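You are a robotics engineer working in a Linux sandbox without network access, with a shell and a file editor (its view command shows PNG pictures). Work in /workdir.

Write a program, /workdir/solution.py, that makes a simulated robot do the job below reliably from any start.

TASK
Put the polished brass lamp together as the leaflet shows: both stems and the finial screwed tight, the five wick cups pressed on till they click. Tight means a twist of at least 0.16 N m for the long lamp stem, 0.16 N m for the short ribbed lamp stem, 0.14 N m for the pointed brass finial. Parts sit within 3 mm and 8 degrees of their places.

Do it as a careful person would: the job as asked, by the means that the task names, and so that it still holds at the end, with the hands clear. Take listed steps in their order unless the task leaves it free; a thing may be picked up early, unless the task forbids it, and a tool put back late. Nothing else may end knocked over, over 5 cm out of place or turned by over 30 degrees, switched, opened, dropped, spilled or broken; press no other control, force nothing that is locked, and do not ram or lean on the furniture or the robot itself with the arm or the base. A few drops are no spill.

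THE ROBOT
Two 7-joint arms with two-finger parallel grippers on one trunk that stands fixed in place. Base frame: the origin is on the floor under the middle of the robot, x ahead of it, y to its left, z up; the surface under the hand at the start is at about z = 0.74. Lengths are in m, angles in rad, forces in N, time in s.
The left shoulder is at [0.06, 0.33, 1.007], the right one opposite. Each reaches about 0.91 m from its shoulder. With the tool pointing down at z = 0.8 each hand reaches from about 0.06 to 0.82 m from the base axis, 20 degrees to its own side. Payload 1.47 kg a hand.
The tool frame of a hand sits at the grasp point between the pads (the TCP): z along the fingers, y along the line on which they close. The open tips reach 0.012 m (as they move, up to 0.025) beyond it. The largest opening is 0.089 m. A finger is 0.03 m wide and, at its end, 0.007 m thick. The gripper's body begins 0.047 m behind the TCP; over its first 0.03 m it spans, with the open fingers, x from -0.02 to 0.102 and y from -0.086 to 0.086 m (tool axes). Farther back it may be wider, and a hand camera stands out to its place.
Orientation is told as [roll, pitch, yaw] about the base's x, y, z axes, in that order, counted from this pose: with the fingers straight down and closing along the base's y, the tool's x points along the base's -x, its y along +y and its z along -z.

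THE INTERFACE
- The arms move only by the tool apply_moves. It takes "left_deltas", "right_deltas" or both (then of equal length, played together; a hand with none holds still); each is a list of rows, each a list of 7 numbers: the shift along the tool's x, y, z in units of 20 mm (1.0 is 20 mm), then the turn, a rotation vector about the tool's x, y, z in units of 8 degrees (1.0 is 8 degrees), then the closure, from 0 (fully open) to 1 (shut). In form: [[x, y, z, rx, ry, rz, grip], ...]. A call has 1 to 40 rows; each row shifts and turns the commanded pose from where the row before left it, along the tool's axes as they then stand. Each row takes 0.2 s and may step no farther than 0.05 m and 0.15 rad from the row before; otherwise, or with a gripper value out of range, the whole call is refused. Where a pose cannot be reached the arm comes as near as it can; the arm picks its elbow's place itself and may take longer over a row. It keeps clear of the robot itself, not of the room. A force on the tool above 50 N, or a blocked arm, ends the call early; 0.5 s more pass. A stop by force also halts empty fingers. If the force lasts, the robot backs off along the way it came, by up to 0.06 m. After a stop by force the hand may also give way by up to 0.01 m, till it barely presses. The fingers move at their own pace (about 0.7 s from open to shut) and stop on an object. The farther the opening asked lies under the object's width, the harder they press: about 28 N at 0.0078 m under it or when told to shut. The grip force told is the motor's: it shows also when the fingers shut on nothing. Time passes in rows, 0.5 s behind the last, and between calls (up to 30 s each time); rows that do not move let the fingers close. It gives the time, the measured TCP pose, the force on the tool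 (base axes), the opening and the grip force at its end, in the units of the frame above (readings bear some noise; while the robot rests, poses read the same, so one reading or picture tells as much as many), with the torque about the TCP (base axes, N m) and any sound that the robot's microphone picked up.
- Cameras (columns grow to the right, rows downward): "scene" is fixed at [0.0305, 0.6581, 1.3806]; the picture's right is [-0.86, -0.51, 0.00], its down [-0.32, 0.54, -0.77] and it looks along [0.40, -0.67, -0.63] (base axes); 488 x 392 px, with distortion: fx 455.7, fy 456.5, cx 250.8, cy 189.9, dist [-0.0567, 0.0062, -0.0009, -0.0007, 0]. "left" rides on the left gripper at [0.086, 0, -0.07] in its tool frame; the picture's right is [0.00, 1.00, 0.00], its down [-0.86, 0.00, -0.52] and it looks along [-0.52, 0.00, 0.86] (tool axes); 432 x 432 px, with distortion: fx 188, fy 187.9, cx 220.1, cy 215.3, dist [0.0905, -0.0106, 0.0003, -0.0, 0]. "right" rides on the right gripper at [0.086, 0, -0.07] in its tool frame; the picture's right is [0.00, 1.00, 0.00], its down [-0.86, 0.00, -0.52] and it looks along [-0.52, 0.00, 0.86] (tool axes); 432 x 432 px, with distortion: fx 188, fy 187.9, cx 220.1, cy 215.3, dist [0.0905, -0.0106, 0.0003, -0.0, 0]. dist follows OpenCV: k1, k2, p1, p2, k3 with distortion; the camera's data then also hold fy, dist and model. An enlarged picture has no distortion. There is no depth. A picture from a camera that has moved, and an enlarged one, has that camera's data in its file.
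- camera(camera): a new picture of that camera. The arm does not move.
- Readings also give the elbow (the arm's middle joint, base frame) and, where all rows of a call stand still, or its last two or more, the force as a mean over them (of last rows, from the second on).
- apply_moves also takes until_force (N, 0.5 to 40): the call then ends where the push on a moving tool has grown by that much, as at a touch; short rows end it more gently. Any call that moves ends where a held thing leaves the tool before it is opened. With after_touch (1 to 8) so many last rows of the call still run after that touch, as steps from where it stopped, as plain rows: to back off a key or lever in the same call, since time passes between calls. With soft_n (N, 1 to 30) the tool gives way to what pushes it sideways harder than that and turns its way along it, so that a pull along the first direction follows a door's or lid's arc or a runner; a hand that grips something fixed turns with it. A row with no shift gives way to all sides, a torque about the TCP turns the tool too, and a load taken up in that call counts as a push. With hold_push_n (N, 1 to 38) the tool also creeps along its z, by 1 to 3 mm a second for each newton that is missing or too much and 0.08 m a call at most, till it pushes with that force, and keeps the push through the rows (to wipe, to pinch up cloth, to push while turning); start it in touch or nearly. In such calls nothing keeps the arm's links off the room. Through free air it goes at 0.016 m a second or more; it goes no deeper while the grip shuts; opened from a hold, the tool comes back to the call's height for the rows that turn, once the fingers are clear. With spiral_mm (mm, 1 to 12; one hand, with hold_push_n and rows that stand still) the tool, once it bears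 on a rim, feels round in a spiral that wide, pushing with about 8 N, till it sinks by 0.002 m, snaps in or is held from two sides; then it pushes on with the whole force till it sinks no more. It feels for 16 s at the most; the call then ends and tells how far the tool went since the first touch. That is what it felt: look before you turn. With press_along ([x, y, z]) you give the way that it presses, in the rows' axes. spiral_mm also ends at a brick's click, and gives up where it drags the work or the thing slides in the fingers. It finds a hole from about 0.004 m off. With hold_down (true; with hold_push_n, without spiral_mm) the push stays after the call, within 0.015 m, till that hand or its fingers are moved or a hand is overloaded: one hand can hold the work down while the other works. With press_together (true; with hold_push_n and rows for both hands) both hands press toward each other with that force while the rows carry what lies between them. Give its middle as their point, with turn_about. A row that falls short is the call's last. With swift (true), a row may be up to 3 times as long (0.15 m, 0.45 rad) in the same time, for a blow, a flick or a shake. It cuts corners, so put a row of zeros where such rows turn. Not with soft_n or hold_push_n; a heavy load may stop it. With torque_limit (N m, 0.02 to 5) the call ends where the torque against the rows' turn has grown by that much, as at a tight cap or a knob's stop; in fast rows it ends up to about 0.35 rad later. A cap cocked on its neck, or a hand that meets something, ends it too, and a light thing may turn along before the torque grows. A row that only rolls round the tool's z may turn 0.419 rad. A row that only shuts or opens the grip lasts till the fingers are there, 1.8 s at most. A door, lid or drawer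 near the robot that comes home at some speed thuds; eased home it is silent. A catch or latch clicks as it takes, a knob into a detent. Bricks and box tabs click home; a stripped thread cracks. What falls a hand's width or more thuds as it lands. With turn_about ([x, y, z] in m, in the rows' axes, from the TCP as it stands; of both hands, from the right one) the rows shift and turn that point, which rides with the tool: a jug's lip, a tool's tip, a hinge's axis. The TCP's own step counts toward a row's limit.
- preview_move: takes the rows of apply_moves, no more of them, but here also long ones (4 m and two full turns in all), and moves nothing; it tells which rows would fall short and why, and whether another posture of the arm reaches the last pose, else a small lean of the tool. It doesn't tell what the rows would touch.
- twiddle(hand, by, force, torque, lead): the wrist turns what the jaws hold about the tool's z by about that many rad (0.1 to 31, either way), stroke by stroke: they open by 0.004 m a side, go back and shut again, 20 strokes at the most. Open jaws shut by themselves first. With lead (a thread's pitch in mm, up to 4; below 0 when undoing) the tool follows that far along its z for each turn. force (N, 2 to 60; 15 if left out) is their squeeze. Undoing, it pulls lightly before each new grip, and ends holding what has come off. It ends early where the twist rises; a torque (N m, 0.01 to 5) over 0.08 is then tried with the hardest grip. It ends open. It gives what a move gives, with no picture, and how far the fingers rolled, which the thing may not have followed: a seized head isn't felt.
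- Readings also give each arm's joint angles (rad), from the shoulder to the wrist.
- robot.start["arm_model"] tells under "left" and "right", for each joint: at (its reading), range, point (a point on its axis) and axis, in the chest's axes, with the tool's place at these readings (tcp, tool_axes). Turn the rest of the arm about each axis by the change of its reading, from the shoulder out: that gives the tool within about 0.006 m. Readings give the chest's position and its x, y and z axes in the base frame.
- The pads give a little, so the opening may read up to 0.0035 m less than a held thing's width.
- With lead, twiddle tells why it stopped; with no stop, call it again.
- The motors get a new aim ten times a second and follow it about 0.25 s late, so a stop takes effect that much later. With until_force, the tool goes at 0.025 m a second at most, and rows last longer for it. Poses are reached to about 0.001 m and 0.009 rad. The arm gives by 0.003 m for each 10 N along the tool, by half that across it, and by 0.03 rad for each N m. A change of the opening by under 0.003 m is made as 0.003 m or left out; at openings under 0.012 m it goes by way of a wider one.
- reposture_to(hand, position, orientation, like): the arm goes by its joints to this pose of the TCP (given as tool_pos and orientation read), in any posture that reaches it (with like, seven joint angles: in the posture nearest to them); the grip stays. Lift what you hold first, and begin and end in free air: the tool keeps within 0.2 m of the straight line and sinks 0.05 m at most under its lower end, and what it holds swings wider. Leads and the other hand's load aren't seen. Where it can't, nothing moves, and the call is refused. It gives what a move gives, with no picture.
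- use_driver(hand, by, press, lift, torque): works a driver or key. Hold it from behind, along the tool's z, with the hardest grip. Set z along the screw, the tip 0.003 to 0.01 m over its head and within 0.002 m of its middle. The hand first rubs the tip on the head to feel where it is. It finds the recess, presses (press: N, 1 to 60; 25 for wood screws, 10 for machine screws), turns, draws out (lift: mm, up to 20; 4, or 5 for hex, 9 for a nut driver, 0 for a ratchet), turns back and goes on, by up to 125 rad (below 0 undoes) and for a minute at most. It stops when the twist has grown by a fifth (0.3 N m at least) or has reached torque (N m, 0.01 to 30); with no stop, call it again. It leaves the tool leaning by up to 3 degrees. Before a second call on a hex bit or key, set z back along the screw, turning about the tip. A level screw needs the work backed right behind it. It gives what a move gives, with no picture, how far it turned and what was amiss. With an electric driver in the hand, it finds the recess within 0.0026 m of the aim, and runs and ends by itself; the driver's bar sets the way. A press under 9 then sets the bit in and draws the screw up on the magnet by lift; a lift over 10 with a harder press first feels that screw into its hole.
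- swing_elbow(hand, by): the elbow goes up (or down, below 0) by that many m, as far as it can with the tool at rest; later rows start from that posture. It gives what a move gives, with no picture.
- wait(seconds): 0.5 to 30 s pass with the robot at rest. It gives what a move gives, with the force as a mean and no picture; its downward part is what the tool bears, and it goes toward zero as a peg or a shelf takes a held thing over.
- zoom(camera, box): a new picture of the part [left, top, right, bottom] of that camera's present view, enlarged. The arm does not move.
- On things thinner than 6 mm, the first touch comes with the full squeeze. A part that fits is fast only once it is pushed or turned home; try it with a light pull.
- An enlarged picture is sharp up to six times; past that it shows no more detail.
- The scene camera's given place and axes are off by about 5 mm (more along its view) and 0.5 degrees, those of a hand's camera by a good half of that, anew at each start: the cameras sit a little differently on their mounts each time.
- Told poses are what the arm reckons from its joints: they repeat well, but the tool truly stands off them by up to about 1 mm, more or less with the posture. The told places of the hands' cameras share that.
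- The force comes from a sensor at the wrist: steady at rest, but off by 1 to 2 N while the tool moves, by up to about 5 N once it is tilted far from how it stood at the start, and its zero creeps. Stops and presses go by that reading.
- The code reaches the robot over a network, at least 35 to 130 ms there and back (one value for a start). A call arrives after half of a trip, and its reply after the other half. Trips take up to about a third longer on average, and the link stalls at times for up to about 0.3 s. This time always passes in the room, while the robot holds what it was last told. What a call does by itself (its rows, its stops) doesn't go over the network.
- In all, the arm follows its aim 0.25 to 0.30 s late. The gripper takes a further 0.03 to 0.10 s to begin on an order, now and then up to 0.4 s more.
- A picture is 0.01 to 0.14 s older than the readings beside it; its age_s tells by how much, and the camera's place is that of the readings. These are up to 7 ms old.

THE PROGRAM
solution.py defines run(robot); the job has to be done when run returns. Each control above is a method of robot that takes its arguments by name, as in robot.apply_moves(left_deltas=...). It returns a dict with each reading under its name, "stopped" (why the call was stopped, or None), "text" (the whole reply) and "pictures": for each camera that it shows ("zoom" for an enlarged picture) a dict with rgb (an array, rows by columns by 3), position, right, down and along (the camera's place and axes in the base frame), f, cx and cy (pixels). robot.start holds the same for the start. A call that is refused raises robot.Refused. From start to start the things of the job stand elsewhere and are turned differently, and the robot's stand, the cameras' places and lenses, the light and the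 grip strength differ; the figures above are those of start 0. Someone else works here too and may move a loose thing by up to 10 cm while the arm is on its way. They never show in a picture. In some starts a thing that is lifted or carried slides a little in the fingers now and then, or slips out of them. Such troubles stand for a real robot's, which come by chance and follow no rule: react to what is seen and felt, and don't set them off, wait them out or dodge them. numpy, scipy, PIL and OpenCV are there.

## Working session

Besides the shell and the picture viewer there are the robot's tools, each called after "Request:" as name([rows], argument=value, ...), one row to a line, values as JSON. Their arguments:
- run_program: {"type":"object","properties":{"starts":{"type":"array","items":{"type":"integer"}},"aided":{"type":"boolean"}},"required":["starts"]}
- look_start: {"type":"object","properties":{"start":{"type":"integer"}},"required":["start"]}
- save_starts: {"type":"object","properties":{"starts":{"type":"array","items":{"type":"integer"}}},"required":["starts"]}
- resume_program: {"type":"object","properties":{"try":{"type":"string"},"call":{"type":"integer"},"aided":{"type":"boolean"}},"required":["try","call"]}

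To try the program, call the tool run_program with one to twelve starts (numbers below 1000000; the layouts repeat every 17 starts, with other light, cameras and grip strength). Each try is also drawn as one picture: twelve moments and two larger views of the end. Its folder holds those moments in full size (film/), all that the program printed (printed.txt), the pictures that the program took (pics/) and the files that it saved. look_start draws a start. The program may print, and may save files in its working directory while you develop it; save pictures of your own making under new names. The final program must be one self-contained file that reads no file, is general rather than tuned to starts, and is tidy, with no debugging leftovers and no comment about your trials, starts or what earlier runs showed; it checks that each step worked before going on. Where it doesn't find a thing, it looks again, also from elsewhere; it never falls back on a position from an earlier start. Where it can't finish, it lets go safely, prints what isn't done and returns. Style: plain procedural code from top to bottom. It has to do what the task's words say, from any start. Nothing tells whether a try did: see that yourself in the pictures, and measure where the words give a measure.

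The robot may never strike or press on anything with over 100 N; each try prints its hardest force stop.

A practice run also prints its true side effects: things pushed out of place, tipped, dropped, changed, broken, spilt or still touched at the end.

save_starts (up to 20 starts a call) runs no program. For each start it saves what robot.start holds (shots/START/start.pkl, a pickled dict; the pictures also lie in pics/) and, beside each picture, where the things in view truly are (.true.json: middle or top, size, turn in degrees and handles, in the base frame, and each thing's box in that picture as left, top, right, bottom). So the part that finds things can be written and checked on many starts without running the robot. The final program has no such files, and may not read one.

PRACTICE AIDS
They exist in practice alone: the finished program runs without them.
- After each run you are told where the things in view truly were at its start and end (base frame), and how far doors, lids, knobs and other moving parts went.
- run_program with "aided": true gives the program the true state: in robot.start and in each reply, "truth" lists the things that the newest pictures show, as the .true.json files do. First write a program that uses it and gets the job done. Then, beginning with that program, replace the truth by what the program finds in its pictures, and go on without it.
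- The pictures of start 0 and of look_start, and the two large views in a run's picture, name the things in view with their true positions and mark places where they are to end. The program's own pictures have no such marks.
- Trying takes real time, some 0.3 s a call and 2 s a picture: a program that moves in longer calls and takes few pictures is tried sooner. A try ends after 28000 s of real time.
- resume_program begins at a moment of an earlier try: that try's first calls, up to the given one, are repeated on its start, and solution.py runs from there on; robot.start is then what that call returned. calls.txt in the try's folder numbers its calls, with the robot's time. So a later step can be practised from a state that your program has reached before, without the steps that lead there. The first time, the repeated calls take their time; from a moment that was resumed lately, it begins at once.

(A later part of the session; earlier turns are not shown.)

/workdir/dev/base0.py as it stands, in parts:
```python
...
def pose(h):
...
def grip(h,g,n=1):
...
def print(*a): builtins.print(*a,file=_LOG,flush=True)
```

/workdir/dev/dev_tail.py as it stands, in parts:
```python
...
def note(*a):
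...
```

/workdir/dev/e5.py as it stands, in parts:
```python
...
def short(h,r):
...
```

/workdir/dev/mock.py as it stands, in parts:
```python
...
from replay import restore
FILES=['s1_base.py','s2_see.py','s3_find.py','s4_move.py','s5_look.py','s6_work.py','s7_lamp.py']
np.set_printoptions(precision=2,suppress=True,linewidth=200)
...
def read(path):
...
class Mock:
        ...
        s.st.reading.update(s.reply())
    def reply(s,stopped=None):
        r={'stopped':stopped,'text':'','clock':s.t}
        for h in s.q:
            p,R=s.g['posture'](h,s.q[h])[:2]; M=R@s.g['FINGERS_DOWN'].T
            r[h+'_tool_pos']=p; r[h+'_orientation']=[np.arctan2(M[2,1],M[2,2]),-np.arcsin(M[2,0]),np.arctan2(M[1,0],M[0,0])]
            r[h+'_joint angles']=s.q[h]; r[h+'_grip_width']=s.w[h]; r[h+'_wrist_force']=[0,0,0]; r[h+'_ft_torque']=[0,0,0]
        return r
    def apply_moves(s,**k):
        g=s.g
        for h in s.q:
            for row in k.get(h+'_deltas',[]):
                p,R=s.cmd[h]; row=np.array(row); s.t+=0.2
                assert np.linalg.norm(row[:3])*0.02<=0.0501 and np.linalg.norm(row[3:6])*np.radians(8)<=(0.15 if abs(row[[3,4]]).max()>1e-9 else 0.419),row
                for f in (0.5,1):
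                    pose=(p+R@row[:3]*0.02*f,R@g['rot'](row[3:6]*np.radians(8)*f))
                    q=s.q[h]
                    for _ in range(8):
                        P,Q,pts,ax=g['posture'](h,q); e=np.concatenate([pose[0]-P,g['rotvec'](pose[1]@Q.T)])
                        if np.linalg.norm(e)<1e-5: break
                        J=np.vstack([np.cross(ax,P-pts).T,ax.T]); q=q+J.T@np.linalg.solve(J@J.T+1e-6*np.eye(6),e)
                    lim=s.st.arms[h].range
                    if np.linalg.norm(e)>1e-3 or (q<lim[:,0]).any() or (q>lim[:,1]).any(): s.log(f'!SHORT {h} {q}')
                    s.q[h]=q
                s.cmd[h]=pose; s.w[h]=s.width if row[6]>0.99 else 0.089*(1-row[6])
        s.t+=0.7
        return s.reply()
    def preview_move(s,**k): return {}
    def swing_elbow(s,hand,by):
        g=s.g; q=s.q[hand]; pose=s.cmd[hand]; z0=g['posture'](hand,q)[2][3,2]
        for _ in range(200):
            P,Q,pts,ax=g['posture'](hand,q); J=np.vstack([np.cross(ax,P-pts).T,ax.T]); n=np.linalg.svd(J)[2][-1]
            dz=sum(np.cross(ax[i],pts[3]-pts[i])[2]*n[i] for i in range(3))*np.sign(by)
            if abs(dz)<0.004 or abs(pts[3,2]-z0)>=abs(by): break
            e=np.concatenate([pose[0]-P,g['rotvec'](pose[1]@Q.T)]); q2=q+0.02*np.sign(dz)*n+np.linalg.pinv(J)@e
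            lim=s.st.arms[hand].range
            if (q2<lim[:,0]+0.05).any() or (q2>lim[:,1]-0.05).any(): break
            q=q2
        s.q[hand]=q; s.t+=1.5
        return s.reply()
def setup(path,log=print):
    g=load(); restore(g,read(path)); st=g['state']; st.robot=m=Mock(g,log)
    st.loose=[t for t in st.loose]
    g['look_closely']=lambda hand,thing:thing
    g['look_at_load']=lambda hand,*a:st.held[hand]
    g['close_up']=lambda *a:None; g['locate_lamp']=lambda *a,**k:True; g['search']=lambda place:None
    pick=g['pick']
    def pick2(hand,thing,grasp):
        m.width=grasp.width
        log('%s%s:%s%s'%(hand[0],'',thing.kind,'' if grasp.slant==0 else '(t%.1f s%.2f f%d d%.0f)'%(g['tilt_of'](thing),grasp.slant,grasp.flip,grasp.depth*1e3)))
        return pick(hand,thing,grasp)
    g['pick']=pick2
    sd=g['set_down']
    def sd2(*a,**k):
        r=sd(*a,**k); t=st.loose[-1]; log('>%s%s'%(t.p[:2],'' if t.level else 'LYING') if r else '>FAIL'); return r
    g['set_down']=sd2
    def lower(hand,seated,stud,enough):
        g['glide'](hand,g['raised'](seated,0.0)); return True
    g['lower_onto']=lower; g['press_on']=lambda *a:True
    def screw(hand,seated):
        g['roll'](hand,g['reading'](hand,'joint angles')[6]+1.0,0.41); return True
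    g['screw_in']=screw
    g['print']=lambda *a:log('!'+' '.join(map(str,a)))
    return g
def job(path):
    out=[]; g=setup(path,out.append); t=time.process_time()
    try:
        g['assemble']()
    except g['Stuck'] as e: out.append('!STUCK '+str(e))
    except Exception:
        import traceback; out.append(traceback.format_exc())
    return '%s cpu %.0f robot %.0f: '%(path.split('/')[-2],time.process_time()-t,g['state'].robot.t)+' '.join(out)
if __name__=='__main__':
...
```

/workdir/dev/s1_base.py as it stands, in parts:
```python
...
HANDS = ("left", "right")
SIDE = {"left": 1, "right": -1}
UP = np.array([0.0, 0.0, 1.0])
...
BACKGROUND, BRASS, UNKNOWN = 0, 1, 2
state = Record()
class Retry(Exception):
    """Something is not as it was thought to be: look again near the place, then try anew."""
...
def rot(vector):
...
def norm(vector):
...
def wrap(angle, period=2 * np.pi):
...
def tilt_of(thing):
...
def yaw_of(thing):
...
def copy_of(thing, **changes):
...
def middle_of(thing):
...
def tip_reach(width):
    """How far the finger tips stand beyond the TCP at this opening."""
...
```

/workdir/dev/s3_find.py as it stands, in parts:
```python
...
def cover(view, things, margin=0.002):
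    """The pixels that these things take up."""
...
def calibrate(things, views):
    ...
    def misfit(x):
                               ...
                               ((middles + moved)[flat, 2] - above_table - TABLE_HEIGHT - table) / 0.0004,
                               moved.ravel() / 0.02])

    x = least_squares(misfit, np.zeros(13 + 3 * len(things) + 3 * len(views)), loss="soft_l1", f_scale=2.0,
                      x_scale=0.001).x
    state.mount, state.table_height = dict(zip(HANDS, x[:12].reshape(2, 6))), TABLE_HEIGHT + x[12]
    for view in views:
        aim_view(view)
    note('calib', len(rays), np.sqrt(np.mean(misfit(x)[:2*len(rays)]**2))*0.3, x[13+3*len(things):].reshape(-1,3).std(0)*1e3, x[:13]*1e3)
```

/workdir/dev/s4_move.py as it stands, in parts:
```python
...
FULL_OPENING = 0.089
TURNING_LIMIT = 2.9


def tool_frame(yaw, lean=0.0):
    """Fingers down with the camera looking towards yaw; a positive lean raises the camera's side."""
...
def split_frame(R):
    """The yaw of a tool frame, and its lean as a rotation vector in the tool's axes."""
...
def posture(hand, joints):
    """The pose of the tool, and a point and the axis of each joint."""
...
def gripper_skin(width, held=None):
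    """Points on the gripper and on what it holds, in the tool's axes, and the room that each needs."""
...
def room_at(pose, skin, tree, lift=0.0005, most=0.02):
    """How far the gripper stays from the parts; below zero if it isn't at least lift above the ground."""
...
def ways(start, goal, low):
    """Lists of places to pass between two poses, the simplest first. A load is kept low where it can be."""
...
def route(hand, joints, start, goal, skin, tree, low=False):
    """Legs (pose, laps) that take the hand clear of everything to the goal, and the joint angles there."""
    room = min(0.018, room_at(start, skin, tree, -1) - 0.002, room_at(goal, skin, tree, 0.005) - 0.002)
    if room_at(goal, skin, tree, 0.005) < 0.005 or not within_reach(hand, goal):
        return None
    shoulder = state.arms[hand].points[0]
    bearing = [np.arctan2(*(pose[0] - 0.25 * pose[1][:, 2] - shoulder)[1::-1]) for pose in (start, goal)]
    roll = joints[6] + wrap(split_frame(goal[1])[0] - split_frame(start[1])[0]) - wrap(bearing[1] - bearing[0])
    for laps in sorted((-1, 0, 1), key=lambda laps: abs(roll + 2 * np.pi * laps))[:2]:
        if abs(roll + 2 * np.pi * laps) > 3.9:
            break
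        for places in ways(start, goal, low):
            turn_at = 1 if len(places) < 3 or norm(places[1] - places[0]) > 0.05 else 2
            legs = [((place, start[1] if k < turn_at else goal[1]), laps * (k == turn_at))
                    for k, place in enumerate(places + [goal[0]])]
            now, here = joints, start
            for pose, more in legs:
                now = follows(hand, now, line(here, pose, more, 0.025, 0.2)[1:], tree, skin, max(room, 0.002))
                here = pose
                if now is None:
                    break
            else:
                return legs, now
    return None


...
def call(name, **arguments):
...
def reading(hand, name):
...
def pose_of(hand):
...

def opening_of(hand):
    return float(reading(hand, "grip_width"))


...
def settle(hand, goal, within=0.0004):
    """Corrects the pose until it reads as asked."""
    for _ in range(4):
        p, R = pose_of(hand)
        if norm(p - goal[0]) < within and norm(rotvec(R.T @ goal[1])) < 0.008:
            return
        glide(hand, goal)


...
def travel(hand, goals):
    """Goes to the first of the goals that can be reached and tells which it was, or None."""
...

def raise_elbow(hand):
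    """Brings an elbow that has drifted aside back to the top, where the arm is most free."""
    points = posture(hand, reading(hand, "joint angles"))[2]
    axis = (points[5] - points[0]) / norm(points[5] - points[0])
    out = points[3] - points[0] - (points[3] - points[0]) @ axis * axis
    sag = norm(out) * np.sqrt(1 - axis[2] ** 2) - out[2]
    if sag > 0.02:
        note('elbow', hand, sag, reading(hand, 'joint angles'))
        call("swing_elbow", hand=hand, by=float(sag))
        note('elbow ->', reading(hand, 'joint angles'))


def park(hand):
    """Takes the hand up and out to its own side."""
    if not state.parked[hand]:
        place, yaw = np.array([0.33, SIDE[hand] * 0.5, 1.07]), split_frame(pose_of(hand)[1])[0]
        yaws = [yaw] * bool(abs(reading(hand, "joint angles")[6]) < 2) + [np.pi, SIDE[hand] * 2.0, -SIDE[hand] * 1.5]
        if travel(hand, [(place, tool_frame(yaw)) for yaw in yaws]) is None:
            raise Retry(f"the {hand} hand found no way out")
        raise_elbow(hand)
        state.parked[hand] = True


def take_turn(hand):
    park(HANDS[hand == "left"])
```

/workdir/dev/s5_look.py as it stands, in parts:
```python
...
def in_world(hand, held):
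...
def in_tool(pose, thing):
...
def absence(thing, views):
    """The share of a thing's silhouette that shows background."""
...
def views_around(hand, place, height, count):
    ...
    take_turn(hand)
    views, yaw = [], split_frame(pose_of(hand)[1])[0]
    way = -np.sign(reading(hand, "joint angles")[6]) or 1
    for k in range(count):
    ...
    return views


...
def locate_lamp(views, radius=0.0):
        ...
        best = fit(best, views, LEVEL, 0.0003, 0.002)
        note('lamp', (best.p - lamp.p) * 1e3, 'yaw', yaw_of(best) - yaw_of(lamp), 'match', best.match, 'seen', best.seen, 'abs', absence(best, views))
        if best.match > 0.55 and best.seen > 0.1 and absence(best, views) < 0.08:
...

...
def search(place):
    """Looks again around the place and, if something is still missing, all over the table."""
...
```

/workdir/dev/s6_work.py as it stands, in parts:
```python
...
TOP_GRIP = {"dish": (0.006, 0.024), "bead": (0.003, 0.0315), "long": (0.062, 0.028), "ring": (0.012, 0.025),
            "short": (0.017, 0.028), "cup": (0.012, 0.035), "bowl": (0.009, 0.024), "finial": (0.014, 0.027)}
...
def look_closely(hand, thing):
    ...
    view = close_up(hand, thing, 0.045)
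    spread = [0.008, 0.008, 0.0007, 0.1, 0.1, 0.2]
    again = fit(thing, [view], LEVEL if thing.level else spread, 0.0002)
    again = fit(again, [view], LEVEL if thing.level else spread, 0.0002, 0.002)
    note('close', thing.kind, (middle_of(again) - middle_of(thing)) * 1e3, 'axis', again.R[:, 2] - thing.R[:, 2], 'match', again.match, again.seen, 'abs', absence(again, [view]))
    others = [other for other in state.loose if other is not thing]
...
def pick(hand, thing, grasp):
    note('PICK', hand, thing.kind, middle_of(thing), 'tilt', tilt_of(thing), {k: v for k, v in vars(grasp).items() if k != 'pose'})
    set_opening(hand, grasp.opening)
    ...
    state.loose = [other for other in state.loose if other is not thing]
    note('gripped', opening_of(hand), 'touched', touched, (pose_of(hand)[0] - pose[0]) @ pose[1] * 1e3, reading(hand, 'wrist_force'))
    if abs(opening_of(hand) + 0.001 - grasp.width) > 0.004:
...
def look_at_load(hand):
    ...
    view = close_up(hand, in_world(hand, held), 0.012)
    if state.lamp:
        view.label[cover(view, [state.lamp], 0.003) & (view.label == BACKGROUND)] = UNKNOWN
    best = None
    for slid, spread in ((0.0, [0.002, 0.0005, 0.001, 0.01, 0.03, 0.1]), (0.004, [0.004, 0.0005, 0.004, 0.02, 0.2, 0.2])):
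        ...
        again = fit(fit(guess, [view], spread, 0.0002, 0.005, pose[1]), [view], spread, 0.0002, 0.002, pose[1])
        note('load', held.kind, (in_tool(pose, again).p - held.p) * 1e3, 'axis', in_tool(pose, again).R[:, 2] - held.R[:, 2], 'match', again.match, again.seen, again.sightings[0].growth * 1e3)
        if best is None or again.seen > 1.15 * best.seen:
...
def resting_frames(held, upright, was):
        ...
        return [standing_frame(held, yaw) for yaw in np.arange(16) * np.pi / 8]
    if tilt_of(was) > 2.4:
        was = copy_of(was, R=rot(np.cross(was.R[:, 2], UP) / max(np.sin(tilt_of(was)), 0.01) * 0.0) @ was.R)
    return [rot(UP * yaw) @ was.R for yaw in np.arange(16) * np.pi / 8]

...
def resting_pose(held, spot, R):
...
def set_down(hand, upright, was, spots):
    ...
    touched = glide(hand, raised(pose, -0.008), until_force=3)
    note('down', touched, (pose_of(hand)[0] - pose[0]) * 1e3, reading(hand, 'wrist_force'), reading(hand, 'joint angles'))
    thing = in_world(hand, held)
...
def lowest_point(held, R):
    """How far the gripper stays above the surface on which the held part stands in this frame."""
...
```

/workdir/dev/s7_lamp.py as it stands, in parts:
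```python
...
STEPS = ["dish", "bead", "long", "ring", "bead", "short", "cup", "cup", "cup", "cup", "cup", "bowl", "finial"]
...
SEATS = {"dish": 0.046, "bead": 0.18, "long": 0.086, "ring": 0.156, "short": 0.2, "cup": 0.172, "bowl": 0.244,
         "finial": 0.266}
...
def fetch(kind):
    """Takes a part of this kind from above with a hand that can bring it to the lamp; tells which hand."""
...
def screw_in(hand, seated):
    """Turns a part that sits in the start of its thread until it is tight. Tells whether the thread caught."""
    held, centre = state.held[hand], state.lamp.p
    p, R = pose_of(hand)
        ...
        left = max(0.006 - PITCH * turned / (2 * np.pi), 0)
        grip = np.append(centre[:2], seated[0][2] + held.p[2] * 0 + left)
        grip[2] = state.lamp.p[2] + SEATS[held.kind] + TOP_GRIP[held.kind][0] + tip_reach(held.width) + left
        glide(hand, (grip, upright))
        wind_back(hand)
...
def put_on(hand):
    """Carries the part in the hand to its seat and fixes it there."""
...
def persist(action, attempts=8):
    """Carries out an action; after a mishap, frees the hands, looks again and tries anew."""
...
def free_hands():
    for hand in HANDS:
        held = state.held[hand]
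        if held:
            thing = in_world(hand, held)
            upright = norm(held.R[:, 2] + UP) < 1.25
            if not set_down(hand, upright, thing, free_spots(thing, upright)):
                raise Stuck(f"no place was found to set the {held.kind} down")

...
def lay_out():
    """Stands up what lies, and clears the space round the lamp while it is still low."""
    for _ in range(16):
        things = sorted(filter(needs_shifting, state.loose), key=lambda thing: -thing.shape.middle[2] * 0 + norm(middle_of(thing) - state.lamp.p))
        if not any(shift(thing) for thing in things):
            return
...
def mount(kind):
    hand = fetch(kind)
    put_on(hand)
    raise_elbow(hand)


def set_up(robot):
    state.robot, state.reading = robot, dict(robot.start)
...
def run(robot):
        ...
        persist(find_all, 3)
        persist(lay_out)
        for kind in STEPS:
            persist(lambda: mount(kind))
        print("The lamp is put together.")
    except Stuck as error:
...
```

```bash
cd /workdir/dev && python3 - <<'EOF'
import re
def sub(f,a,b,n=1):
    s=open(f).read(); assert s.count(a)>=1,(f,a); open(f,'w').write(s.replace(a,b) if n==0 else s.replace(a,b,n))
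sub('s4_move.py','roll = joints[6] + wrap(','roll = SIDE[hand] * joints[6] + wrap(')
sub('s4_move.py','''def opening_of(hand):''','''def winding_of(hand):
    """The angle of the last joint, counted so that it falls while the hand turns clockwise."""
    return SIDE[hand] * float(reading(hand, "joint angles")[6])


def opening_of(hand):''')
sub('s4_move.py','bool(abs(reading(hand, "joint angles")[6]) < 2)','(abs(winding_of(hand)) < 2)')
sub('s5_look.py','-np.sign(reading(hand, "joint angles")[6]) or 1','-np.sign(winding_of(hand)) or 1')
s=open('s7_lamp.py').read(); s=s.replace('reading(hand, "joint angles")[6]','winding_of(hand)'); open('s7_lamp.py','w').write(s)
sub('s7_lamp.py','''        grip = np.append(centre[:2], seated[0][2] + held.p[2] * 0 + left)
        grip[2] = state.lamp.p[2] + SEATS[held.kind] + TOP_GRIP[held.kind][0] + tip_reach(held.width) + left
''','''        grip = state.lamp.p + UP * (SEATS[held.kind] + TOP_GRIP[held.kind][0] + tip_reach(held.width) + left)
''')
sub('s7_lamp.py','held, centre = state.held[hand], state.lamp.p','held = state.held[hand]')
sub('s7_lamp.py','-thing.shape.middle[2] * 0 + ','')
sub('s7_lamp.py','''        persist(lay_out)
        for kind in STEPS:
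            persist(lambda: mount(kind))
''','''        assemble()
''')
sub('s7_lamp.py','''def set_up(robot):''','''def assemble():
    persist(lay_out)
    for kind in STEPS:
        persist(lambda: mount(kind))


def set_up(robot):''')
sub('s7_lamp.py','''    for hand in HANDS:
        park(hand)
''','''    for hand in HANDS:
        try:
            park(hand)
        except Retry as error:
            print("Not parked:", error)
    travel("left", [(np.array([0.3, 0.2, 1.1]), tool_frame(yaw)) for yaw in (-0.9, -0.5)])
''')
sub('s6_work.py','spread = [0.008, 0.008, 0.0007, 0.1, 0.1, 0.2]','spread = [0.008, 0.008, 0.0007, 0.03, 0.03, 0.04]')
sub('s6_work.py',"""note('close', thing.kind, (middle_of(again) - middle_of(thing)) * 1e3, 'axis', again.R[:, 2] - thing.R[:, 2], 'match', again.match, again.seen, 'abs', absence(again, [view]))""",
"""note('close', mm(middle_of(again) - middle_of(thing)), 'ax', norm(again.R[:, 2] - thing.R[:, 2]), 'm', again.match, again.seen, 'abs', absence(again, [view]), err(again))""")
sub('s6_work.py',"""note('PICK', hand, thing.kind, middle_of(thing), 'tilt', tilt_of(thing), {k: v for k, v in vars(grasp).items() if k != 'pose'})""",
"""note('PICK', hand, thing.kind, middle_of(thing), 't', tilt_of(thing), *([] if grasp.slant == 0 else ['s', grasp.slant, grasp.flip, 'd', grasp.depth, grasp.aside]))""")
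sub('s6_work.py',"""note('gripped', opening_of(hand), 'touched', touched, (pose_of(hand)[0] - pose[0]) @ pose[1] * 1e3, reading(hand, 'wrist_force'))""",
"""note('gripped', mm(opening_of(hand)), 'TOUCHED' * touched, mm((pose_of(hand)[0] - pose[0]) @ pose[1]), reading(hand, 'wrist_force'))""")
sub('s6_work.py',"""note('load', held.kind, (in_tool(pose, again).p - held.p) * 1e3, 'axis', in_tool(pose, again).R[:, 2] - held.R[:, 2], 'match', again.match, again.seen, again.sightings[0].growth * 1e3)""",
"""note('load', mm(in_tool(pose, again).p - held.p), 'ax', in_tool(pose, again).R[:2, 2] - held.R[:2, 2], 'm', again.match, again.seen, err(again), 'was', err(in_world(hand, held)))""")
sub('s6_work.py',"""note('down', touched, (pose_of(hand)[0] - pose[0]) * 1e3, reading(hand, 'wrist_force'), reading(hand, 'joint angles'))""","""note('down', touched, mm(pose_of(hand)[0] - pose[0]))""")
sub('s6_work.py','''    if state.lamp:
        view.label[cover(view, [state.lamp], 0.003) & (view.label == BACKGROUND)] = UNKNOWN
''','')
sub('s6_work.py','''    if tilt_of(was) > 2.4:
        was = copy_of(was, R=rot(np.cross(was.R[:, 2], UP) / max(np.sin(tilt_of(was)), 0.01) * 0.0) @ was.R)
''','')
sub('s6_work.py','''if not spots or room_at(resting_pose(held, spots[0], frames[0]), gripper_skin(held.width), cKDTree([UP])) < 0 \\
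                    and upright and lowest_point(held, frames[0]) < 0.0005:''','''if not spots or lowest_point(held, frames[0]) < 0.0005:''')
sub('s5_look.py',"""note('lamp', (best.p - lamp.p) * 1e3, 'yaw', yaw_of(best) - yaw_of(lamp), 'match', best.match, 'seen', best.seen, 'abs', absence(best, views))""","""note('lamp', mm(best.p - lamp.p)[:2], 'yaw', yaw_of(best) - yaw_of(lamp), 'm', best.match, best.seen, 'abs', absence(best, views), err(best))""")
sub('s3_find.py',"""    note('calib', len(rays), np.sqrt(np.mean(misfit(x)[:2*len(rays)]**2))*0.3, x[13+3*len(things):].reshape(-1,3).std(0)*1e3, x[:13]*1e3)""","""    note('calib', len(rays), np.sqrt(np.mean(misfit(x)[:2*len(rays)]**2))*0.3, mm(x[:13]))""")
sub('s4_move.py',"""        note('elbow', hand, sag, reading(hand, 'joint angles'))
""","")
sub('s4_move.py',"""        note('elbow ->', reading(hand, 'joint angles'))
""","")
EOF
mkdir -p snaps/L0 && cp /tmp/snap_128.pkl snaps/L0/s.pkl && time python3 mock.py snaps/L0/s.pkl
```

```text
L0 cpu 217 robot 436: l:short(t1.6 s1.03 f1 d10) >[ 0.36 -0.17] l:long(t1.6 s1.16 f1 d12) >[0.6  0.16] r:cup >[ 0.26 -0.08] r:cup(t1.1 s0.88 f1 d12) >[ 0.48 -0.36] r:finial(t1.6 s1.14 f1 d8) >[ 0.31 -0.36] l:dish r:bead l:long l:ring l:bead r:short !SHORT right [-2.64  0.07  3.06  1.83 -0.01  1.39 -0.1 ] !SHORT right [-2.63  0.13  3.06  1.89 -0.01  1.38 -0.09] !SHORT right [-2.63  0.19  3.07  1.95 -0.01  1.38 -0.08] !SHORT right [-2.63  0.25  3.08  2.   -0.02  1.38 -0.07] !SHORT right [-2.62  0.3   3.08  2.06 -0.02  1.39 -0.06] !SHORT right [-2.62  0.36  3.09  2.11 -0.02  1.4  -0.05] !SHORT right [-2.62  0.42  3.1   2.15 -0.02  1.41 -0.03] !SHORT right [-2.61  0.48  3.11  2.2  -0.02  1.42 -0.02] !SHORT right [-2.61  0.48  3.11  2.25 -0.02  1.37 -0.02] !SHORT right [-2.61  0.48  3.11  2.31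 -0.02  1.31 -0.02] !SHORT right [-2.61  0.47  3.11  2.36 -0.02  1.26 -0.02] !SHORT right [-2.62  0.47  3.11  2.4  -0.02  1.2  -0.02] !SHORT right [-2.62  0.45  3.1   2.45 -0.02  1.15 -0.02] !SHORT right [-2.62  0.44  3.1   2.49 -0.02  1.09 -0.02] !SHORT right [-2.62  0.42  3.1   2.53 -0.02  1.03 -0.02] !SHORT right [-2.62  0.39  3.1   2.56 -0.02  0.97 -0.02] !SHORT right [-2.62  0.36  3.1   2.6  -0.02  0.9  -0.02] !SHORT right [-2.62  0.33  3.1   2.63 -0.02  0.84 -0.02] !SHORT right [-2.62  0.33  3.1   2.63 -0.02  0.84 -0.02] !SHORT right [-2.62  0.33  3.1   2.63 -0.02  0.84 -0.02] !SHORT right [-2.62  0.3   3.1   2.64 -0.02  0.8  -0.03] !SHORT right [-2.61  0.27  3.1   2.66 -0.02  0.76 -0.03] !SHORT right [-2.61  0.25  3.1   2.67 -0.02  0.72 -0.03] !SHORT right [-2.61  0.22  3.1   2.68 -0.02  0.67 -0.03] !SHORT right [-2.61  0.18  3.1   2.69 -0.01  0.63 -0.03] !SHORT right [-2.61  0.15  3.1   2.7  -0.01  0.59 -0.03] !SHORT right [-2.61  0.11  3.09  2.71 -0.01  0.55 -0.03] !SHORT right [-2.61  0.08  3.09  2.72 -0.01  0.5  -0.03] !SHORT right [-2.61  0.08  3.09  2.72 -0.01  0.5  -0.03] !SHORT right [-2.61  0.08  3.09  2.72 -0.01  0.5  -0.03] !SHORT right [-2.61  0.08  3.09  2.72 -0.01  0.5  -0.03] !SHORT right [-2.61  0.08  3.09  2.72 -0.01  0.5  -0.03] !SHORT right [-2.61  0.09  3.09  2.71 -0.01  0.51 -0.03] !SHORT right [-2.61  0.1   3.09  2.71 -0.01  0.53 -0.03] !SHORT right [-2.61  0.11  3.09  2.71 -0.01  0.54 -0.03] !SHORT right [-2.61  0.12  3.09  2.71 -0.01  0.55 -0.03] !SHORT right [-2.61  0.13  3.1   2.71 -0.01  0.57 -0.03] !SHORT right [-2.61  0.14  3.1   2.7  -0.01  0.58 -0.03] !SHORT right [-2.61  0.17  3.1   2.7  -0.01  0.61 -0.03] !SHORT right [-2.61  0.19  3.1   2.69 -0.01  0.65 -0.03] !SHORT right [-2.61  0.22  3.1   2.68 -0.02  0.68 -0.03] !SHORT right [-2.61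  0.24  3.1   2.67 -0.02  0.71 -0.03] !SHORT right [-2.61  0.27  3.1   2.66 -0.02  0.74 -0.03] !SHORT right [-2.61  0.29  3.1   2.65 -0.02  0.78 -0.03] !SHORT right [-2.61  0.31  3.1   2.64 -0.02  0.81 -0.02] !SHORT right [-2.61  0.33  3.1   2.63 -0.02  0.84 -0.02] !SHORT right [-2.61  0.35  3.1   2.61 -0.02  0.89 -0.02] !SHORT right [-2.62  0.37  3.1   2.58 -0.02  0.93 -0.02] !SHORT right [-2.62  0.39  3.1   2.56 -0.02  0.98 -0.02] !SHORT right [-2.62  0.41  3.1   2.54 -0.02  1.02 -0.02] !SHORT right [-2.62  0.43  3.1   2.51 -0.02  1.06 -0.02] !SHORT right [-2.61  0.44  3.1   2.48 -0.02  1.1  -0.02] !SHORT right [-2.61  0.45  3.1   2.45 -0.02  1.14 -0.02] !SHORT right [-2.61  0.46  3.1   2.42 -0.02  1.18 -0.02] !SHORT right [-2.61  0.47  3.11  2.39 -0.02  1.22 -0.02] !SHORT right [-2.61  0.47  3.11  2.35 -0.02  1.26 -0.02] !SHORT right [-2.61  0.48  3.11  2.32 -0.02  1.3  -0.02] !SHORT right [-2.61  0.48  3.11  2.28 -0.02  1.34 -0.02] !SHORT right [-2.6   0.44  3.12  2.25 -0.01  1.33 -0.02] !SHORT right [-2.59  0.4   3.13  2.22 -0.01  1.32 -0.02] !SHORT right [-2.58  0.37  3.14  2.19 -0.    1.32 -0.02] !SHORT right [-2.57  0.33  3.15  2.16  0.    1.31 -0.02] !SHORT right [-2.56  0.29  3.16  2.12  0.01  1.31 -0.02] !SHORT right [-2.55  0.25  3.17  2.09  0.01  1.3  -0.02] !SHORT right [-2.54  0.21  3.18  2.05  0.01  1.3  -0.02] !SHORT right [-2.54  0.17  3.19  2.01  0.01  1.3  -0.02] !SHORT right [-2.53  0.13  3.2   1.97  0.01  1.3  -0.02] !SHORT right [-2.52  0.09  3.21  1.93  0.01  1.3  -0.03] !SHORT right [-2.51  0.05  3.21  1.89  0.    1.31 -0.03] !SHORT right [-2.5   0.01  3.22  1.84  0.    1.31 -0.03] !SHORT right [-2.5  -0.03  3.23  1.79 -0.    1.32 -0.03] !SHORT right [-2.49 -0.07  3.24  1.74 -0.01  1.33 -0.03] !SHORT right [-2.5  -0.07  3.24  1.74 -0.01  1.33 -0.24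] !SHORT right [-2.5  -0.07  3.25  1.74 -0.01  1.33 -0.44] !SHORT right [-2.51 -0.07  3.26  1.74 -0.01  1.33 -0.65] !SHORT right [-2.51 -0.07  3.26  1.74 -0.01  1.33 -0.85] !SHORT right [-2.52 -0.07  3.27  1.74 -0.01  1.33 -1.06] !SHORT right [-2.52 -0.07  3.27  1.74 -0.01  1.33 -1.26] !SHORT right [-2.53 -0.07  3.28  1.74 -0.01  1.33 -1.46] !SHORT right [-2.54 -0.07  3.29  1.74 -0.01  1.33 -1.67] !SHORT right [-2.54 -0.07  3.29  1.74 -0.01  1.33 -1.87] !SHORT right [-2.55 -0.07  3.3   1.74 -0.01  1.33 -2.08] !SHORT right [-2.55 -0.07  3.31  1.74 -0.01  1.33 -2.28] !SHORT right [-2.56 -0.07  3.31  1.74 -0.01  1.33 -2.49] !SHORT right [-2.57 -0.07  3.32  1.74 -0.01  1.33 -2.69] !SHORT right [-2.57 -0.08  3.32  1.74 -0.01  1.33 -2.89] !SHORT right [-2.57 -0.08  3.32  1.74 -0.01  1.33 -2.89] !SHORT right [-2.57 -0.08  3.32  1.74 -0.01  1.33 -2.89] !SHORT right [-2.57 -0.08  3.32  1.77 -0.01  1.29 -2.89] !SHORT right [-2.57 -0.08  3.32  1.8  -0.02  1.26 -2.89] !SHORT right [-2.57 -0.08  3.32  1.83 -0.02  1.23 -2.89] !SHORT right [-2.57 -0.09  3.32  1.86 -0.02  1.19 -2.89] !SHORT right [-2.58 -0.09  3.33  1.86 -0.02  1.19 -3.08] !SHORT right [-2.59 -0.09  3.34  1.86 -0.02  1.19 -3.27] !SHORT right [-2.59 -0.09  3.35  1.86 -0.02  1.19 -3.46] !SHORT right [-2.6  -0.09  3.35  1.86 -0.02  1.19 -3.65] !SHORT right [-2.61 -0.09  3.36  1.86 -0.02  1.19 -3.84] !SHORT right [-2.61 -0.09  3.37  1.86 -0.02  1.19 -4.02] !SHORT right [-2.62 -0.09  3.37  1.86 -0.02  1.19 -4.21] !SHORT right [-2.63 -0.09  3.38  1.86 -0.02  1.19 -4.4 ] !SHORT right [-2.63 -0.09  3.39  1.86 -0.02  1.19 -4.59] !SHORT right [-2.64 -0.09  3.4   1.86 -0.02  1.19 -4.78] !SHORT right [-2.64 -0.09  3.4   1.86 -0.02  1.19 -4.78] !SHORT right [-2.64 -0.09  3.4   1.86 -0.02  1.19 -4.78] !SHORT right [-2.64 -0.09  3.4   1.85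 -0.02  1.21 -4.78] !SHORT right [-2.64 -0.09  3.4   1.84 -0.02  1.22 -4.78] !SHORT right [-2.64 -0.08  3.4   1.82 -0.02  1.24 -4.78] !SHORT right [-2.64 -0.08  3.4   1.81 -0.02  1.25 -4.78] !SHORT right [-2.64 -0.08  3.4   1.78 -0.02  1.29 -4.78] !SHORT right [-2.64 -0.08  3.4   1.74 -0.02  1.33 -4.78] !SHORT right [-2.64 -0.08  3.4   1.7  -0.02  1.36 -4.78] !SHORT right [-2.64 -0.08  3.4   1.66 -0.02  1.4  -4.78] r:cup !SHORT right [-2.64 -0.08  3.4   1.66 -0.02  1.4  -4.78] !SHORT right [-2.64 -0.08  3.4   1.66 -0.02  1.4  -4.78] !SHORT right [-2.64 -0.08  3.4   1.66 -0.02  1.4  -4.71] !SHORT right [-2.63 -0.08  3.4   1.66 -0.02  1.4  -4.65] !SHORT right [-2.63 -0.08  3.4   1.66 -0.02  1.4  -4.58] !SHORT right [-2.62 -0.08  3.4   1.67 -0.02  1.4  -4.51] !SHORT right [-2.62 -0.08  3.4   1.67 -0.02  1.4  -4.44] !SHORT right [-2.62 -0.08  3.4   1.67 -0.02  1.4  -4.37] !SHORT right [-2.61 -0.08  3.4   1.67 -0.02  1.4  -4.3 ] !SHORT right [-2.61 -0.08  3.4   1.67 -0.02  1.4  -4.24] !SHORT right [-2.6  -0.08  3.4   1.67 -0.02  1.4  -4.17] !SHORT right [-2.6  -0.08  3.4   1.67 -0.02  1.4  -4.1 ] !SHORT right [-2.6  -0.08  3.39  1.67 -0.02  1.4  -4.03] !SHORT right [-2.59 -0.08  3.39  1.67 -0.02  1.4  -3.96] !SHORT right [-2.59 -0.08  3.39  1.67 -0.02  1.4  -3.89] !SHORT right [-2.58 -0.08  3.39  1.67 -0.02  1.4  -3.83] !SHORT right [-2.58 -0.08  3.39  1.67 -0.02  1.4  -3.76] !SHORT right [-2.58 -0.08  3.39  1.67 -0.02  1.4  -3.69] !SHORT right [-2.57 -0.08  3.39  1.67 -0.02  1.4  -3.62] !SHORT right [-2.57 -0.08  3.39  1.66 -0.02  1.4  -3.55] !SHORT right [-2.56 -0.08  3.39  1.66 -0.02  1.4  -3.48] !SHORT right [-2.56 -0.08  3.39  1.66 -0.02  1.4  -3.41] !SHORT right [-2.55 -0.08  3.39  1.66 -0.02  1.4  -3.35] !SHORT right [-2.55 -0.08  3.39  1.66 -0.02  1.4  -3.28] !SHORT right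 [-2.55 -0.08  3.39  1.66 -0.02  1.4  -3.21] !SHORT right [-2.54 -0.08  3.39  1.66 -0.02  1.4  -3.14] !SHORT right [-2.54 -0.08  3.39  1.66 -0.02  1.4  -3.07] !SHORT right [-2.53 -0.08  3.39  1.66 -0.02  1.4  -3.  ] !SHORT right [-2.53 -0.08  3.39  1.66 -0.02  1.4  -2.93] !SHORT right [-2.53 -0.08  3.39  1.66 -0.02  1.4  -2.87] !SHORT right [-2.52 -0.08  3.39  1.66 -0.02  1.4  -2.8 ] !SHORT right [-2.52 -0.08  3.39  1.66 -0.02  1.4  -2.73] !SHORT right [-2.51 -0.08  3.39  1.66 -0.02  1.4  -2.66] !SHORT right [-2.51 -0.08  3.39  1.66 -0.02  1.4  -2.59] !SHORT right [-2.5  -0.08  3.39  1.66 -0.02  1.4  -2.52] !SHORT right [-2.5  -0.08  3.39  1.66 -0.02  1.4  -2.46] !SHORT right [-2.5  -0.08  3.39  1.66 -0.02  1.4  -2.39] !SHORT right [-2.49 -0.09  3.39  1.66 -0.02  1.4  -2.32] !SHORT right [-2.49 -0.09  3.39  1.65 -0.02  1.4  -2.25] !SHORT right [-2.48 -0.09  3.39  1.65 -0.02  1.4  -2.18] !SHORT right [-2.48 -0.09  3.39  1.65 -0.02  1.4  -2.11] !SHORT right [-2.47 -0.09  3.39  1.65 -0.02  1.4  -2.04] !SHORT right [-2.47 -0.09  3.39  1.65 -0.02  1.4  -1.98] !SHORT right [-2.46 -0.09  3.39  1.65 -0.02  1.4  -1.91] !SHORT right [-2.46 -0.09  3.38  1.65 -0.02  1.41 -1.84] !SHORT right [-2.46 -0.09  3.38  1.65 -0.02  1.41 -1.77] !SHORT right [-2.45 -0.09  3.38  1.65 -0.02  1.41 -1.7 ] !SHORT right [-2.45 -0.09  3.38  1.65 -0.02  1.41 -1.63] !SHORT right [-2.44 -0.09  3.38  1.64 -0.02  1.41 -1.56] !SHORT right [-2.44 -0.1   3.38  1.64 -0.02  1.41 -1.5 ] !SHORT right [-2.43 -0.1   3.38  1.64 -0.02  1.41 -1.43] !SHORT right [-2.43 -0.1   3.38  1.64 -0.02  1.41 -1.36] !SHORT right [-2.42 -0.1   3.38  1.64 -0.02  1.41 -1.29] !SHORT right [-2.42 -0.1   3.38  1.64 -0.02  1.41 -1.22] !SHORT right [-2.41 -0.1   3.38  1.64 -0.02  1.41 -1.15] !SHORT right [-2.41 -0.1   3.38  1.63 -0.02  1.41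 -1.09] !SHORT right [-2.4  -0.1   3.38  1.63 -0.02  1.41 -1.02] !SHORT right [-2.4  -0.1   3.38  1.63 -0.02  1.41 -0.95] !SHORT right [-2.4  -0.11  3.37  1.63 -0.02  1.41 -0.88] !SHORT right [-2.39 -0.11  3.37  1.63 -0.02  1.41 -0.81] !SHORT right [-2.39 -0.11  3.37  1.63 -0.03  1.41 -0.74] !SHORT right [-2.38 -0.11  3.37  1.63 -0.03  1.41 -0.67] !SHORT right [-2.38 -0.11  3.37  1.62 -0.03  1.41 -0.61] !SHORT right [-2.37 -0.11  3.37  1.62 -0.03  1.41 -0.54] !SHORT right [-2.37 -0.11  3.37  1.62 -0.03  1.41 -0.47] !SHORT right [-2.36 -0.11  3.37  1.62 -0.03  1.41 -0.4 ] !SHORT right [-2.36 -0.12  3.37  1.62 -0.03  1.41 -0.33] !SHORT right [-2.35 -0.12  3.36  1.62 -0.03  1.41 -0.26] !SHORT right [-2.35 -0.12  3.36  1.61 -0.03  1.41 -0.2 ] !SHORT right [-2.34 -0.12  3.36  1.61 -0.03  1.41 -0.13] !SHORT right [-2.33 -0.12  3.36  1.61 -0.03  1.41 -0.06] !SHORT right [-2.33 -0.12  3.36  1.61 -0.03  1.41  0.01] !SHORT right [-2.32 -0.13  3.36  1.61 -0.03  1.41  0.08] !SHORT right [-2.32 -0.13  3.36  1.6  -0.03  1.41  0.15] !SHORT right [-2.31 -0.13  3.35  1.6  -0.03  1.41  0.21] !SHORT right [-2.31 -0.13  3.35  1.6  -0.03  1.41  0.28] !SHORT right [-2.3  -0.13  3.35  1.6  -0.03  1.42  0.35] !SHORT right [-2.3  -0.13  3.35  1.6  -0.03  1.42  0.42] !SHORT right [-2.29 -0.14  3.35  1.59 -0.03  1.42  0.49] !SHORT right [-2.29 -0.14  3.35  1.59 -0.03  1.42  0.56] !SHORT right [-2.28 -0.14  3.34  1.59 -0.03  1.42  0.62] !SHORT right [-2.28 -0.14  3.34  1.59 -0.03  1.42  0.69] !SHORT right [-2.27 -0.14  3.34  1.58 -0.03  1.42  0.76] !SHORT right [-2.26 -0.14  3.34  1.58 -0.03  1.42  0.83] !SHORT right [-2.26 -0.15  3.34  1.58 -0.03  1.42  0.9 ] !SHORT right [-2.25 -0.15  3.33  1.58 -0.03  1.42  0.96] !SHORT right [-2.25 -0.15  3.33  1.57 -0.03  1.42  1.03] !SHORT right [-2.24 -0.15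  3.33  1.57 -0.03  1.42  1.1 ] !SHORT right [-2.23 -0.15  3.33  1.57 -0.03  1.42  1.17] !SHORT right [-2.23 -0.16  3.32  1.57 -0.03  1.42  1.24] !SHORT right [-2.22 -0.16  3.32  1.56 -0.03  1.42  1.31] !SHORT right [-2.22 -0.16  3.32  1.56 -0.03  1.42  1.37] !SHORT right [-2.21 -0.16  3.32  1.56 -0.03  1.42  1.44] !SHORT right [-2.21 -0.16  3.31  1.56 -0.03  1.42  1.51] !SHORT right [-2.2  -0.17  3.31  1.55 -0.03  1.42  1.58] !SHORT right [-2.19 -0.17  3.31  1.55 -0.03  1.43  1.65] !SHORT right [-2.19 -0.17  3.31  1.55 -0.03  1.43  1.71] !SHORT right [-2.18 -0.17  3.3   1.55 -0.03  1.43  1.78] !SHORT right [-2.17 -0.17  3.3   1.54 -0.03  1.43  1.85] !SHORT right [-2.17 -0.18  3.3   1.54 -0.03  1.43  1.92] !SHORT right [-2.18 -0.11  3.29  1.62 -0.02  1.41  1.9 ] !SHORT right [-2.19 -0.05  3.29  1.69 -0.01  1.4   1.88] !SHORT right [-2.2   0.01  3.28  1.76  0.    1.39  1.86] !SHORT right [-2.21  0.07  3.27  1.83  0.01  1.38  1.84] !SHORT right [-2.22  0.13  3.26  1.89  0.01  1.38  1.82] !SHORT right [-2.23  0.19  3.25  1.95  0.02  1.38  1.8 ] !SHORT right [-2.23  0.24  3.23  2.01  0.02  1.38  1.78] !SHORT right [-2.24  0.3   3.22  2.06  0.02  1.38  1.76] !SHORT right [-2.25  0.36  3.2   2.11  0.02  1.39  1.74] !SHORT right [-2.25  0.41  3.19  2.15  0.02  1.4   1.71] !SHORT right [-2.26  0.47  3.17  2.2   0.01  1.41  1.69] !SHORT right [-2.27  0.52  3.16  2.24  0.01  1.43  1.67] !SHORT right [-2.27  0.53  3.16  2.29  0.01  1.37  1.67] !SHORT right [-2.27  0.53  3.16  2.35  0.01  1.32  1.67] !SHORT right [-2.27  0.52  3.16  2.4   0.01  1.26  1.67] !SHORT right [-2.27  0.51  3.16  2.45  0.01  1.21  1.67] !SHORT right [-2.27  0.5   3.16  2.49  0.01  1.15  1.67] !SHORT right [-2.27  0.48  3.16  2.54  0.01  1.09  1.67] !SHORT right [-2.27  0.46  3.16  2.58  0.01  1.03  1.67] !SHORT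 right [-2.27  0.43  3.16  2.61  0.01  0.96  1.67] !SHORT right [-2.27  0.4   3.16  2.65  0.01  0.9   1.67] !SHORT right [-2.27  0.36  3.16  2.68  0.01  0.83  1.67] !SHORT right [-2.27  0.36  3.16  2.68  0.01  0.83  1.67] !SHORT right [-2.27  0.36  3.16  2.68  0.01  0.83  1.67] !SHORT right [-2.27  0.32  3.16  2.7   0.01  0.76  1.67] !SHORT right [-2.27  0.28  3.16  2.72  0.01  0.69  1.67] !SHORT right [-2.27  0.22  3.16  2.74  0.01  0.62  1.67] !SHORT right [-2.27  0.17  3.16  2.75  0.01  0.55  1.67] !SHORT right [-2.27  0.13  3.16  2.76  0.01  0.52  1.68] !SHORT right [-2.27  0.1   3.16  2.76  0.    0.48  1.68] !SHORT right [-2.27  0.1   3.16  2.76  0.    0.48  1.68] !SHORT right [-2.27  0.1   3.16  2.76  0.    0.48  1.68] !SHORT right [-2.27  0.1   3.16  2.76  0.    0.48  1.68] !SHORT right [-2.27  0.1   3.16  2.76  0.    0.48  1.68] !SHORT right [-2.27  0.11  3.16  2.76  0.    0.49  1.68] !SHORT right [-2.27  0.12  3.16  2.76  0.01  0.5   1.68] !SHORT right [-2.27  0.13  3.16  2.76  0.01  0.52  1.68] !SHORT right [-2.27  0.15  3.16  2.76  0.01  0.53  1.68] !SHORT right [-2.27  0.16  3.16  2.75  0.01  0.54  1.68] !SHORT right [-2.27  0.17  3.16  2.75  0.01  0.56  1.67] !SHORT right [-2.27  0.2   3.16  2.75  0.01  0.59  1.67] !SHORT right [-2.27  0.22  3.16  2.74  0.01  0.63  1.67] !SHORT right [-2.27  0.25  3.16  2.73  0.01  0.66  1.67] !SHORT right [-2.27  0.28  3.16  2.72  0.01  0.69  1.67] !SHORT right [-2.27  0.3   3.16  2.71  0.01  0.73  1.67] !SHORT right [-2.27  0.32  3.16  2.7   0.01  0.76  1.67] !SHORT right [-2.27  0.34  3.16  2.69  0.01  0.79  1.67] !SHORT right [-2.27  0.36  3.16  2.68  0.01  0.83  1.67] !SHORT right [-2.27  0.39  3.16  2.66  0.01  0.88  1.67] !SHORT right [-2.27  0.42  3.16  2.63  0.01  0.93  1.67] !SHORT right [-2.27  0.44  3.16  2.61  0.01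  0.97  1.67] !SHORT right [-2.27  0.46  3.16  2.58  0.01  1.02  1.67] !SHORT right [-2.27  0.48  3.16  2.55  0.01  1.07  1.67] !SHORT right [-2.27  0.49  3.16  2.52  0.01  1.11  1.67] !SHORT right [-2.27  0.5   3.16  2.49  0.01  1.15  1.67] !SHORT right [-2.27  0.51  3.16  2.46  0.01  1.2   1.67] !SHORT right [-2.27  0.52  3.16  2.42  0.01  1.24  1.67] !SHORT right [-2.27  0.52  3.16  2.39  0.01  1.28  1.67] !SHORT right [-2.27  0.53  3.16  2.35  0.01  1.32  1.67] !SHORT right [-2.27  0.53  3.16  2.31  0.01  1.36  1.67] !SHORT right [-2.27  0.52  3.16  2.27  0.01  1.4   1.67] !SHORT right [-2.27  0.52  3.16  2.23  0.01  1.43  1.67] !SHORT right [-2.27  0.52  3.16  2.19  0.01  1.47  1.67] !SHORT right [-2.27  0.51  3.16  2.14  0.01  1.51  1.67] !SHORT right [-2.27  0.47  3.14  2.11 -0.    1.5   1.64] !SHORT right [-2.27  0.43  3.13  2.08 -0.01  1.49  1.61] !SHORT right [-2.27  0.4   3.11  2.05 -0.01  1.48  1.58] !SHORT right [-2.28  0.36  3.1   2.02 -0.02  1.48  1.54] !SHORT right [-2.28  0.32  3.08  1.99 -0.02  1.47  1.51] !SHORT right [-2.28  0.28  3.07  1.95 -0.02  1.47  1.48] r:cup r:cup r:cup !Trying again: no grip on the cup was found !Trying again: no grip on the cup was found !Trying again: no grip on the cup was found !Trying again: no grip on the cup was found !Trying again: no grip on the cup was found !Trying again: no grip on the cup was found !Trying again: no grip on the cup was found !Trying again: no grip on the cup was found !STUCK no grip on the cup was found
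real	3m43.037s
user	3m37.804s
sys	0m0.469s
```

```bash
cd /workdir/dev && cat > ed.py <<'EOF'
def sub(f,a,b,n=1):
    s=open(f).read(); assert s.count(a)>=1,(f,a); open(f,'w').write(s.replace(a,b) if n==0 else s.replace(a,b,n))
def func(f,name,new):
    """Replaces a top-level function."""
    import re
    s=open(f).read(); m=re.search(r'^def %s\(.*?(?=^\S|\Z)'%name,s[:],re.S|re.M)
    i=s.index('def %s('%name) if s.startswith('def %s('%name) else s.index('\ndef %s('%name)+1
    j=re.search(r'^\S',s[i+4:].split('\n',1)[1],re.M)
    head=len(s[i:].split('\n',1)[0])+1
    end=i+head+j.start() if j else len(s)
    open(f,'w').write(s[:i]+(new.strip('\n')+('\n\n\n' if j else '\n') if new.strip() else '')+s[end:])
EOF
python3 - <<'EOF'
from ed import *
func('s4_move.py','raise_elbow','')
func('s4_move.py','park','''
def park_pose(hand, yaw=np.pi):
    return np.array([0.33, SIDE[hand] * 0.5, 1.07]), tool_frame(yaw)


def park(hand):
    """Takes the hand up and out to its own side, and there puts the arm into its freest posture."""
    if state.parked[hand]:
        return
    yaw = split_frame(pose_of(hand)[1])[0]
    if travel(hand, [park_pose(hand, yaw) for yaw in (np.pi, yaw, yaw + 1, yaw - 1)]) is None:
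        raise Retry(f"the {hand} hand found no way out")
    state.parked[hand] = True
    if drifted(hand, 0.3):
        try:
            call("reposture_to", hand=hand, position=park_pose(hand)[0].tolist(), orientation=[0, 0, np.pi],
                 like=PARK_JOINTS)
        except state.robot.Refused:
            pass
        note('reposture', hand, reading(hand, 'joint angles'))


def drifted(hand, limit):
    """Whether the upper arm has turned about itself, as it does little by little on long ways."""
    return abs(reading(hand, "joint angles")[2]) > limit
''')
func('s4_move.py','take_turn','''
def take_turn(hand):
    park(HANDS[hand == "left"])


def freshen():
    for hand in HANDS:
        if drifted(hand, 0.8) and not state.held[hand]:
            park(hand)
''')
sub('s4_move.py','TURNING_LIMIT = 2.9\n','TURNING_LIMIT = 2.9\nPARK_JOINTS = [0.56, -0.55, 0.0, 2.25, 0.0, 1.45, 0.56]\n')
sub('s7_lamp.py','''    hand = fetch(kind)
    put_on(hand)
    raise_elbow(hand)
''','''    put_on(fetch(kind))
''')
sub('s7_lamp.py','''    for _ in range(4):
        things = [thing for thing in state.loose if thing.kind == kind]''','''    for _ in range(4):
        freshen()
        things = [thing for thing in state.loose if thing.kind == kind]''')
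sub('s7_lamp.py','''    for _ in range(16):
''','''    for _ in range(16):
        freshen()
''')
s=open('mock.py').read()
i=s.index('    def swing_elbow'); j=s.index('def setup')
s=s[:i]+'''    def reposture_to(s,hand,position,orientation,like):
        g=s.g; q=np.array(like,float); pose=(np.array(position),g['rot']([0,0,orientation[2]])@g['FINGERS_DOWN'])
        for _ in range(30):
            P,Q,pts,ax=g['posture'](hand,q); e=np.concatenate([pose[0]-P,g['rotvec'](pose[1]@Q.T)])
            J=np.vstack([np.cross(ax,P-pts).T,ax.T]); q=q+0.5*np.linalg.pinv(J)@e
        s.q[hand]=q; s.cmd[hand]=pose; s.t+=3; s.log('~'+hand[0]+(str(q) if abs(q-like).max()>0.3 else ''))
        return s.reply()
'''+s[j:]
s=s.replace("s.log(f'!SHORT {h} {q}')","s.short(f'!SHORT {h} {q}')").replace("    def reply(s,","    def short(s,m):\n        if s.t>getattr(s,'ts',-99)+60: s.log(m); s.ts=s.t\n    def reply(s,")
s=s.replace("+' '.join(out)","+' '.join(out)[:1500]")
open('mock.py','w').write(s)
EOF
cat > d1.py <<'EOF'
from mock import *
g=setup('/tmp/snap_128.pkl'); st=g['state']; globals().update({k:v for k,v in g.items() if k!='print'})
for h in HANDS:
    p,R,_,_=posture(h,np.array([0.3,-0.55,0,2.25,0,1.45,0.2])); print(h,p,split_frame(R))
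EOF
python3 d1.py
```

```text
left [0.36 0.24 1.07] (3.041921387433111, array([ 0.  , -0.01,  0.  ]))
right [ 0.36 -0.24  1.07] (-3.0412732236699322, array([-0.  , -0.01,  0.  ]))
```

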